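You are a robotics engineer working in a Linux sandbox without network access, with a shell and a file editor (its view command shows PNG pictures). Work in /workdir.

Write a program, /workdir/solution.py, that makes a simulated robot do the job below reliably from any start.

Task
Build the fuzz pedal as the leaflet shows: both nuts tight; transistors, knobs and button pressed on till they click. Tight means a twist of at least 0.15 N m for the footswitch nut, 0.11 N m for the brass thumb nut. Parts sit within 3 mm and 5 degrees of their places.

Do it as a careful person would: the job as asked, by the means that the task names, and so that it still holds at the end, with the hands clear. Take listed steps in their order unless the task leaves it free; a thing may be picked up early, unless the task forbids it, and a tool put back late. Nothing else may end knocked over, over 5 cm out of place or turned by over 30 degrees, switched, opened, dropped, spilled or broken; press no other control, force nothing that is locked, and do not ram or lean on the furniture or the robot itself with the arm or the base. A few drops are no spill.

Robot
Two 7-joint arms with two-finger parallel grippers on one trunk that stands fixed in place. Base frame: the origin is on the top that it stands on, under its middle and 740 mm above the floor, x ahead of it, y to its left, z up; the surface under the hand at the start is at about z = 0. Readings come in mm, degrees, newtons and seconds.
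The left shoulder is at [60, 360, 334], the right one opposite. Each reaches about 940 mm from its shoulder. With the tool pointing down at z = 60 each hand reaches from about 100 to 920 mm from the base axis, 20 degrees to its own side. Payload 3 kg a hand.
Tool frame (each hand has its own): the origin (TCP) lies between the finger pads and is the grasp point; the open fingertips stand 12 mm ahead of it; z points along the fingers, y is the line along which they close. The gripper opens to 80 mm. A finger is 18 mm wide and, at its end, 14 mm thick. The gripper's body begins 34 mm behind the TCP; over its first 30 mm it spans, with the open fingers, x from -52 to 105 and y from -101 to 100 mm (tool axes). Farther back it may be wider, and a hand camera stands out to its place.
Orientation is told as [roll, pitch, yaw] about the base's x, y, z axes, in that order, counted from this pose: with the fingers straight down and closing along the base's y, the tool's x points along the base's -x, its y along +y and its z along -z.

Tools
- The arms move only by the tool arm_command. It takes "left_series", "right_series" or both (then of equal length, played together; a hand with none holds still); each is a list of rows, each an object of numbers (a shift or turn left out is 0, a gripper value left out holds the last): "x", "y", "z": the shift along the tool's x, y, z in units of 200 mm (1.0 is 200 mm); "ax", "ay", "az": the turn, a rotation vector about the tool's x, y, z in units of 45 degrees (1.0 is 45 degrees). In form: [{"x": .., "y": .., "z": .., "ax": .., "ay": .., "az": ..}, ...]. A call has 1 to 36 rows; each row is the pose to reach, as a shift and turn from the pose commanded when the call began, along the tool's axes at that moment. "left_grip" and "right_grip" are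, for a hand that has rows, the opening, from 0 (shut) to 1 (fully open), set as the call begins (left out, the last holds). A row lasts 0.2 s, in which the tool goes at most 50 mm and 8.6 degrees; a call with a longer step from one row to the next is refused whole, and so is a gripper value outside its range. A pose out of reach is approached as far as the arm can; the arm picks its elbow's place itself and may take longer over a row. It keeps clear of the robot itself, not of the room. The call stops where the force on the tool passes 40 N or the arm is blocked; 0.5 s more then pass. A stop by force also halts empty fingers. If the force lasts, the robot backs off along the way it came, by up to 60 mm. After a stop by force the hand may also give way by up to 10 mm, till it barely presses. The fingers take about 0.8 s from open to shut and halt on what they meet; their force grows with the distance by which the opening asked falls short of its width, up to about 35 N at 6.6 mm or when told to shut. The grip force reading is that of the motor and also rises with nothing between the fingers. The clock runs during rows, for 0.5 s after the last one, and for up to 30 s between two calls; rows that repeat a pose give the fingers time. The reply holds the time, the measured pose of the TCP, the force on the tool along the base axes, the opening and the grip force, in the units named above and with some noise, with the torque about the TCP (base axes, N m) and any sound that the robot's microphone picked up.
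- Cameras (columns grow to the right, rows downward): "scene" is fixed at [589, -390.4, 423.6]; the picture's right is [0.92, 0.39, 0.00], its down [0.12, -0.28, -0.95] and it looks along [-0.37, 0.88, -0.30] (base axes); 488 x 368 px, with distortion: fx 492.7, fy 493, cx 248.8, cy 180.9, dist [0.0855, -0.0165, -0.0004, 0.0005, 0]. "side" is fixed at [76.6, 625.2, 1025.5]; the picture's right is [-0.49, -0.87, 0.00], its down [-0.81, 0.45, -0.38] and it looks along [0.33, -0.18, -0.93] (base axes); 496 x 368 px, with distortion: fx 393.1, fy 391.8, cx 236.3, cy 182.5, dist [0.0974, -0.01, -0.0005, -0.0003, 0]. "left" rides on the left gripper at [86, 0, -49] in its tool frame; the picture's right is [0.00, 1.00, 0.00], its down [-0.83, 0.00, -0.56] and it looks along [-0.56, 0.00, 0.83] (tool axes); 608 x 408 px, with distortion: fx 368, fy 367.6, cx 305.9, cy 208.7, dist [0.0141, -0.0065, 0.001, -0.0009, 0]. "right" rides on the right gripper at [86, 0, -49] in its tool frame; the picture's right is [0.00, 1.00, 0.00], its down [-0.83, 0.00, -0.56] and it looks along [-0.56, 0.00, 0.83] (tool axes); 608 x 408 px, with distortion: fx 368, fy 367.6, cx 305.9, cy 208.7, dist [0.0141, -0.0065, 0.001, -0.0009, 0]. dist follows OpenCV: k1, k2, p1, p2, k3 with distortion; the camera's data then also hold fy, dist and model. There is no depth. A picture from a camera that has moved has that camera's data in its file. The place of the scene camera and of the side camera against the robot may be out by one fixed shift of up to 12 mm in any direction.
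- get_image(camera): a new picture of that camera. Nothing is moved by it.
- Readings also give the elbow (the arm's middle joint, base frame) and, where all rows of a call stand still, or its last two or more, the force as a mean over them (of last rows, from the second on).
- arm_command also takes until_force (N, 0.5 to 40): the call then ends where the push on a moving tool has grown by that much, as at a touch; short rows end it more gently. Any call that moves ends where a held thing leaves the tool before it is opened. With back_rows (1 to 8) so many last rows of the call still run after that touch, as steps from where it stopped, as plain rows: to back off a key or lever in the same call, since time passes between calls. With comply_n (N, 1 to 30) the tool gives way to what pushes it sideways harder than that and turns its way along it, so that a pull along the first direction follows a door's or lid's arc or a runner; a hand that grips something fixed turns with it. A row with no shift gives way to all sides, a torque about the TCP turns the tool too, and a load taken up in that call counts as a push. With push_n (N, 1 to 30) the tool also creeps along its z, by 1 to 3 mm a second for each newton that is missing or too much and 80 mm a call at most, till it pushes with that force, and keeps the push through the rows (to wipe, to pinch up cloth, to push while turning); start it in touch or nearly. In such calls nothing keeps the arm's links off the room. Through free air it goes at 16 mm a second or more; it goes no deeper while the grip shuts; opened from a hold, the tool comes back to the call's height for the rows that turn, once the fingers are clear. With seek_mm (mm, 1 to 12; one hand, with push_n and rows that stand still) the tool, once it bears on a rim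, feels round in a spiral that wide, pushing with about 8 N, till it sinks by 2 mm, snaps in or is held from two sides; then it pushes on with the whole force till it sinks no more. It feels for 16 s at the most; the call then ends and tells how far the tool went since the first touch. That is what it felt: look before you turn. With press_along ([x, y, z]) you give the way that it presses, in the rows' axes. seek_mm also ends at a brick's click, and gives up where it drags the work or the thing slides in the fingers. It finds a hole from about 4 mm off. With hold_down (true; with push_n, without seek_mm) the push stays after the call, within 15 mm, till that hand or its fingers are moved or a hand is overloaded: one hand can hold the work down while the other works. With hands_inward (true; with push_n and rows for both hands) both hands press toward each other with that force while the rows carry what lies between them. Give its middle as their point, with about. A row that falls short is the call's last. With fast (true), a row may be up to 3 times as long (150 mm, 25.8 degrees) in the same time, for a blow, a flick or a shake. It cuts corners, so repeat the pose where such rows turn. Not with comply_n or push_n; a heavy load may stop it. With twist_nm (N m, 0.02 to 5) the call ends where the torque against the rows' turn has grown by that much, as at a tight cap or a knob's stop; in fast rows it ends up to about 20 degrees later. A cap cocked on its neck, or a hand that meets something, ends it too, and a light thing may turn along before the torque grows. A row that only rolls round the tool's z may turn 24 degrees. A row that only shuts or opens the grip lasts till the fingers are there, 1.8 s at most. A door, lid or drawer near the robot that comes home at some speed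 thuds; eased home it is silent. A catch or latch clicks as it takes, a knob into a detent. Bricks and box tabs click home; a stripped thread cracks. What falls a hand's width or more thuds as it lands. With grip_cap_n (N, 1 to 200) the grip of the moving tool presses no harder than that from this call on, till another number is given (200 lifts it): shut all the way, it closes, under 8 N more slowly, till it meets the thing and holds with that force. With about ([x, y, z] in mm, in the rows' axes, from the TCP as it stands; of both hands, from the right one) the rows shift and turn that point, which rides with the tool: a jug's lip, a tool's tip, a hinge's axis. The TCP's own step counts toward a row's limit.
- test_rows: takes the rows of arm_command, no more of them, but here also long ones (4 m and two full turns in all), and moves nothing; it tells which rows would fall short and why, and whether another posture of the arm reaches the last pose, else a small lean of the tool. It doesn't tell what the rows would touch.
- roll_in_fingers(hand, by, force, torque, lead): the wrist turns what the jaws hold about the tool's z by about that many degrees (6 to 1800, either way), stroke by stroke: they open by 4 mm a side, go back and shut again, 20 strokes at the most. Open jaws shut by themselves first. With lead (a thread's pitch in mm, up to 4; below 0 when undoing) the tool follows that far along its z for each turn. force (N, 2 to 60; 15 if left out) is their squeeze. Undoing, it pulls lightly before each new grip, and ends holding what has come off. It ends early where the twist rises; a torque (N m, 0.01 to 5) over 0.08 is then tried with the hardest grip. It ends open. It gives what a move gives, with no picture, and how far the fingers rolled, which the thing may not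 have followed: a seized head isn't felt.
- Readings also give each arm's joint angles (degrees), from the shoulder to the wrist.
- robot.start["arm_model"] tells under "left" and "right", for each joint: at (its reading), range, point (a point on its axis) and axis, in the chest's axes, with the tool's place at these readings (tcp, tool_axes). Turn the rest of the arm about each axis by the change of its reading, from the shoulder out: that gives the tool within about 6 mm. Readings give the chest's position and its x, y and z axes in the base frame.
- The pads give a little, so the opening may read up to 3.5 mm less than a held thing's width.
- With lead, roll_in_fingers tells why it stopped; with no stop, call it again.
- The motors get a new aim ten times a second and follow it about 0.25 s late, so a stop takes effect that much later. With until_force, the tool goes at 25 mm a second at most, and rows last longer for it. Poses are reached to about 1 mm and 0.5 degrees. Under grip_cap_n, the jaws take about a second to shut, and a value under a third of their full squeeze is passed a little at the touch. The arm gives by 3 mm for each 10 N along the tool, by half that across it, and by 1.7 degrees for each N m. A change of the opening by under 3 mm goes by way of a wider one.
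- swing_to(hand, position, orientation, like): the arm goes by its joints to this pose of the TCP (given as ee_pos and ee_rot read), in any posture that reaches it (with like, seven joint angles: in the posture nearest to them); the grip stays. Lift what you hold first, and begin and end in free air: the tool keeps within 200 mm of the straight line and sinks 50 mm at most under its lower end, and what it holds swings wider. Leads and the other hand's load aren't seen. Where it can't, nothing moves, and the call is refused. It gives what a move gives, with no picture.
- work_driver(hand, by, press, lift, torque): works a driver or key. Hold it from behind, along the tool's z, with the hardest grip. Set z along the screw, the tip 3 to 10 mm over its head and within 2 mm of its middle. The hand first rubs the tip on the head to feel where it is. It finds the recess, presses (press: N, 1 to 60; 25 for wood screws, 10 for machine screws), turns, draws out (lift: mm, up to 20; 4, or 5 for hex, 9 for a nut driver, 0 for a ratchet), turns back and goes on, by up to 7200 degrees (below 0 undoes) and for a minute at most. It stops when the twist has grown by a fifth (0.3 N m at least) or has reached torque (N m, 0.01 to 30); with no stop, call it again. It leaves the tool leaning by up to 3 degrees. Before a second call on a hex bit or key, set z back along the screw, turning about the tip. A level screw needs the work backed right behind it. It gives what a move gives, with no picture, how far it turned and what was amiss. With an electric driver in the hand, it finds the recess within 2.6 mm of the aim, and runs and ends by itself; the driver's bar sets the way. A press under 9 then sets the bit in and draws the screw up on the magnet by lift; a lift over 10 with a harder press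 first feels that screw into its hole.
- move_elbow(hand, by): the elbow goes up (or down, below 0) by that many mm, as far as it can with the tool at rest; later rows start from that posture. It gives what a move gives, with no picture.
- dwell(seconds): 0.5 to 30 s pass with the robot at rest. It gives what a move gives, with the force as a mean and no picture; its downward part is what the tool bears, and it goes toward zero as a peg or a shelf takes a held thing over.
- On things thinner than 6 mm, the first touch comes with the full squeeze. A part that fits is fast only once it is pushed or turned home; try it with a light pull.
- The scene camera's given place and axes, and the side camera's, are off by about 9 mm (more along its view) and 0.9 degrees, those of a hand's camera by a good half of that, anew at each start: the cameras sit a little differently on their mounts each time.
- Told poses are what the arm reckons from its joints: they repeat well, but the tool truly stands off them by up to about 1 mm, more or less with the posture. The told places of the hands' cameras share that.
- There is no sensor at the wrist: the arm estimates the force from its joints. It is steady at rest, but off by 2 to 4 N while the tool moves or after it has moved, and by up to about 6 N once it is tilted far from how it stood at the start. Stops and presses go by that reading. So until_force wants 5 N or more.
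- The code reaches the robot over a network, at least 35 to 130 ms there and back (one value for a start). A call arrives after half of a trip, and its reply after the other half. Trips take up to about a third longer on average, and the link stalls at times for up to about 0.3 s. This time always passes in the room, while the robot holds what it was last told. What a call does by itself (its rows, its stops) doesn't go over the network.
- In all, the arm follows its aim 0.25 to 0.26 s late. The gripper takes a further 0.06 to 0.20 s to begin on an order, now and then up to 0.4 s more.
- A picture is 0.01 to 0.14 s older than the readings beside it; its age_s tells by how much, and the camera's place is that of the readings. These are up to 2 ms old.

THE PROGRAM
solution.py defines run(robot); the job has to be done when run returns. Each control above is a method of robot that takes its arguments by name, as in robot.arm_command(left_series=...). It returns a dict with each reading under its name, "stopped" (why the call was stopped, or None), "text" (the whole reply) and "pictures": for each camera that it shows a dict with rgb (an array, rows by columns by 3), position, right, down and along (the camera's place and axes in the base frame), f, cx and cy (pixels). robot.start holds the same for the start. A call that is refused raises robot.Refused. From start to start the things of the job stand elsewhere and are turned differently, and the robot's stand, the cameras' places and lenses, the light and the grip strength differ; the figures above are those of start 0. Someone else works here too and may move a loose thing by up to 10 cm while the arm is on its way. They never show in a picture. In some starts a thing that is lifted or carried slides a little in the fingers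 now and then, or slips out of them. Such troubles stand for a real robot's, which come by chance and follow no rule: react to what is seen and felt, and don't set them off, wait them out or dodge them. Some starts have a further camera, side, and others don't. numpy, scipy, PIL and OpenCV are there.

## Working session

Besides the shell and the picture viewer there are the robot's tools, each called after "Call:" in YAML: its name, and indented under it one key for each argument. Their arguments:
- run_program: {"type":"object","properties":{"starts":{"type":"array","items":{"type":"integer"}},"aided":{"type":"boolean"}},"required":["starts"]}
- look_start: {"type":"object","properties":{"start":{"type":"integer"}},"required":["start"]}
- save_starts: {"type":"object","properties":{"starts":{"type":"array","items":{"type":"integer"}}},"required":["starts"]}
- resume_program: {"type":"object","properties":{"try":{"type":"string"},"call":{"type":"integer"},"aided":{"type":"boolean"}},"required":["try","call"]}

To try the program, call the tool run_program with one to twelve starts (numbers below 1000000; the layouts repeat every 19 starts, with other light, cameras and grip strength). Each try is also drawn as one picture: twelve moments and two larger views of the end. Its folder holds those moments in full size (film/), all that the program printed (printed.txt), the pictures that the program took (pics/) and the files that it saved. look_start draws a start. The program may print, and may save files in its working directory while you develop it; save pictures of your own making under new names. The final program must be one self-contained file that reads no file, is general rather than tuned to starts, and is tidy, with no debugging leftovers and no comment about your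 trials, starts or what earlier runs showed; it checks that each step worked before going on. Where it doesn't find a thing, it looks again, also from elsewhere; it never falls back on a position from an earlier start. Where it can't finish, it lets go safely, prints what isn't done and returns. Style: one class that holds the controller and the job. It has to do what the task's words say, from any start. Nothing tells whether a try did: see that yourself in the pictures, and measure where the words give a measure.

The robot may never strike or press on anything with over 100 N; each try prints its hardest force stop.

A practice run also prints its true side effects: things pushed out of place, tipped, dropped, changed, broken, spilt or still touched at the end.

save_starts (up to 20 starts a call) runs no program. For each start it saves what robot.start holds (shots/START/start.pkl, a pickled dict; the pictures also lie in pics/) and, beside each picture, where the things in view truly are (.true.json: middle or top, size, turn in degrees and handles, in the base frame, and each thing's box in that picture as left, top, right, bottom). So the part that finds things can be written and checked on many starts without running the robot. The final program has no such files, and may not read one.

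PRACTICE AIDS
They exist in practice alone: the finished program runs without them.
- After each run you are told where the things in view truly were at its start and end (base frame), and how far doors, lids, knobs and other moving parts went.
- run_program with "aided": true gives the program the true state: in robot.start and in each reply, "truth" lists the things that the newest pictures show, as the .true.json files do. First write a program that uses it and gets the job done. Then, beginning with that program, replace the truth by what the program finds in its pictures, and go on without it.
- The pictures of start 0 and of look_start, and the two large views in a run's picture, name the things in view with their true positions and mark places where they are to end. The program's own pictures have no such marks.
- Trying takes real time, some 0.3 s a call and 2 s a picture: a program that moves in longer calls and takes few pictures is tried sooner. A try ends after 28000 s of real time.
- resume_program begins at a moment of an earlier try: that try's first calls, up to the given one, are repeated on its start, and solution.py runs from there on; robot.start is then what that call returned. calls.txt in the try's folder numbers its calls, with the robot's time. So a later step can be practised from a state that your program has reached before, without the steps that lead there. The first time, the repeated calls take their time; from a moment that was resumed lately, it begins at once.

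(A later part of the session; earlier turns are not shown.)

View /workdir/pics/s.png

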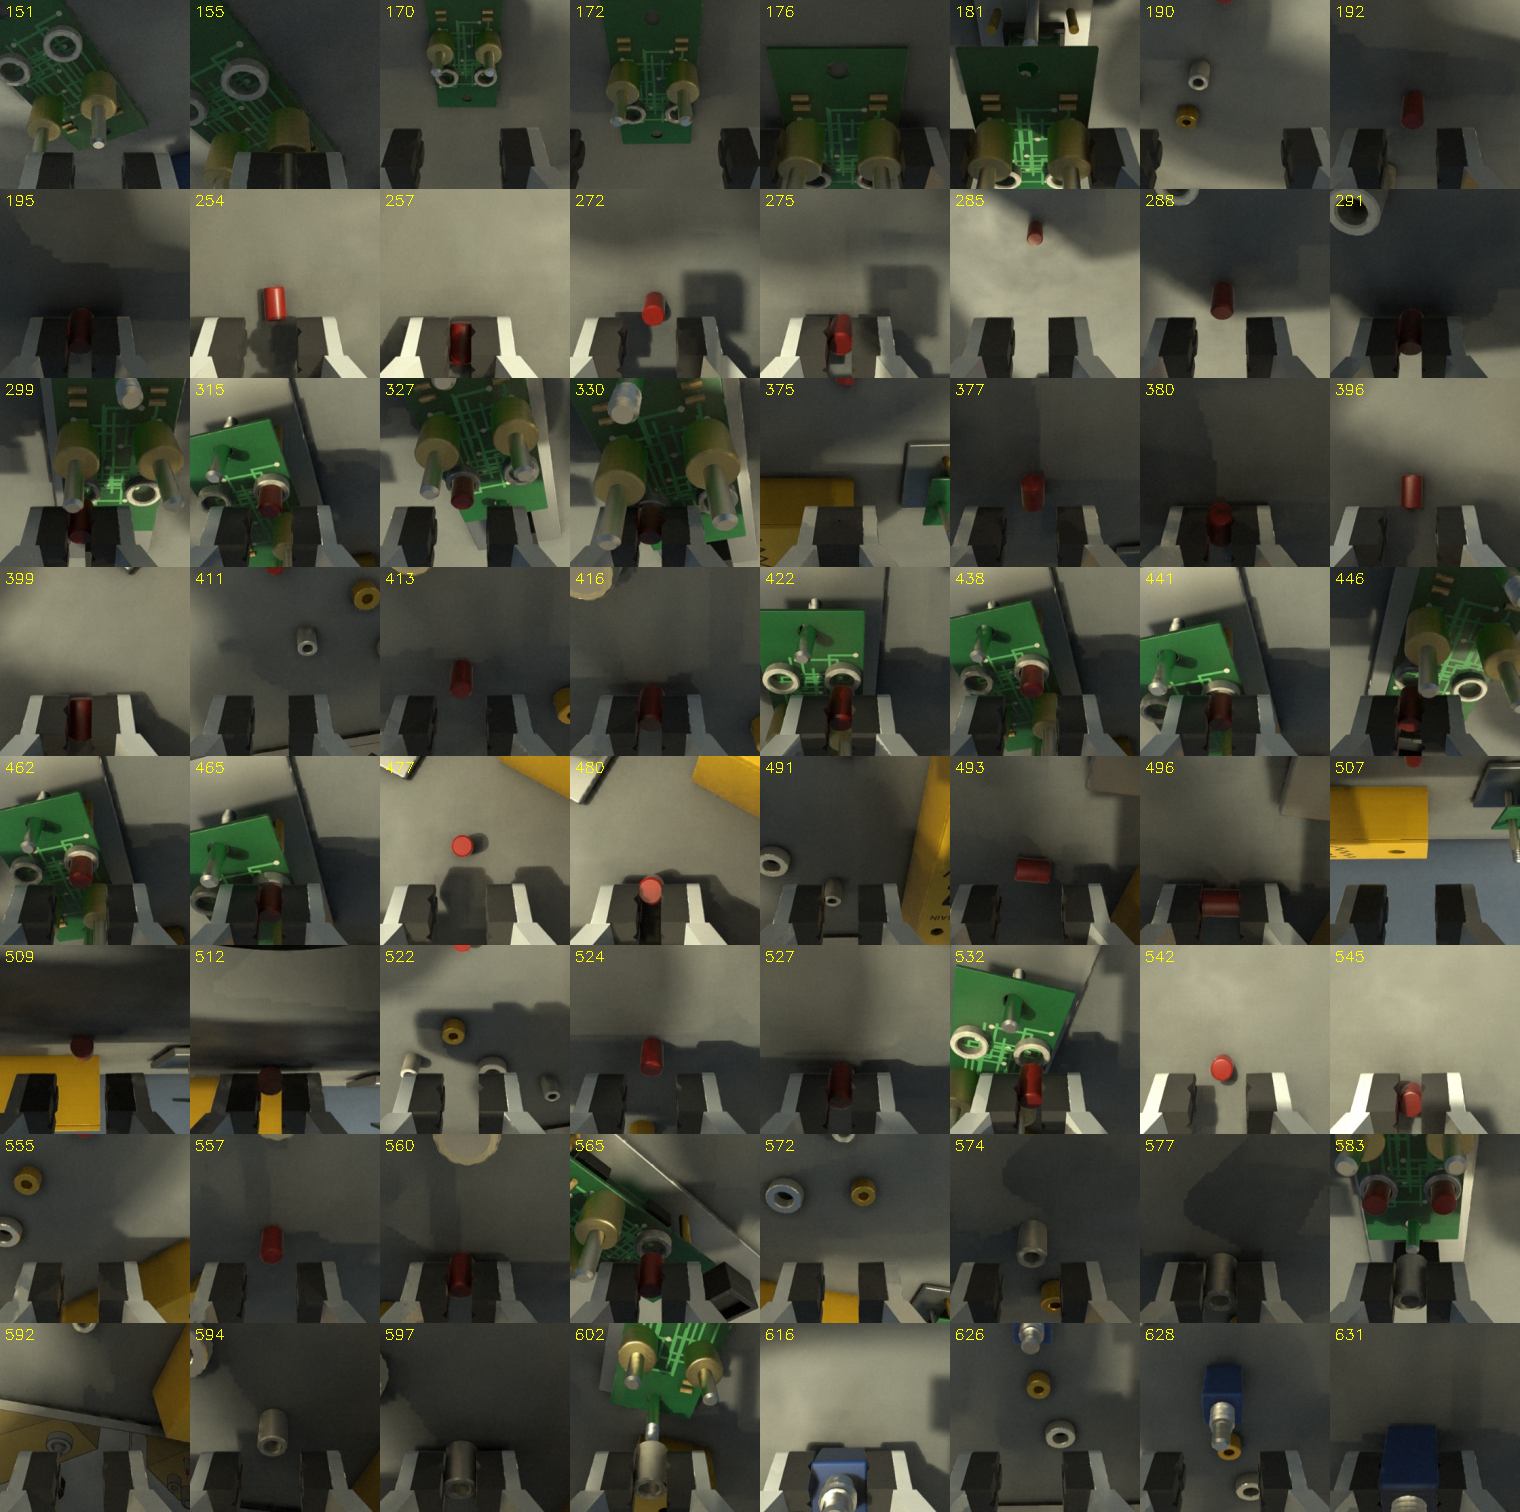

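```bash
cd /workdir; cmp solution.py runs/082_start255/solution.py && echo same-as-tried; python3 -m pyflakes solution.py 2>&1 | head -3; python3 -m py_compile solution.py && echo compiles; awk 'length>120' solution.py | wc -l; grep -nE "^class |^def run|^import|^from" solution.py; grep -nE "open\(|truth|pickle|imwrite|np\.save|np\.load|TODO|debug|trial|start [0-9]|print\(" solution.py; grep -h Setback runs/082_*/printed.txt | sort | uniq -c; grep -L "Not done" runs/082_*/printed.txt | wc -l
```

```text
same-as-tried
python3.13: No module named pyflakes
compiles
0
9:import heapq
10:from functools import cache
11:from itertools import islice
12:from types import SimpleNamespace
14:import cv2
15:import numpy as np
16:from numpy.linalg import inv as inverse
17:from scipy.spatial.transform import Rotation
298:class PedalBuilder:
2265:def run(robot):
2250:                print(f'Setback: {setback}.')
2257:                print(f'Fitted the {self.todo.pop(0).kind}.')
2260:            print(f'Not done: {", ".join(step.kind for step in self.todo)}.')
2262:            print('Not done: the hands are not parked.')
      1 Setback: the battery slipped out of the fingers.
      1 Setback: the board is not where it was.
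      1 Setback: the board slipped out of the fingers.
      1 Setback: the button is not where it was.
      1 Setback: the fingers met something on the way to the knob.
      1 Setback: the footswitch did not go in.
      4 Setback: the transistor did not click.
      1 Setback: the transistor is not where it was.
      2 Setback: the transistor slipped out of the fingers.
10
```

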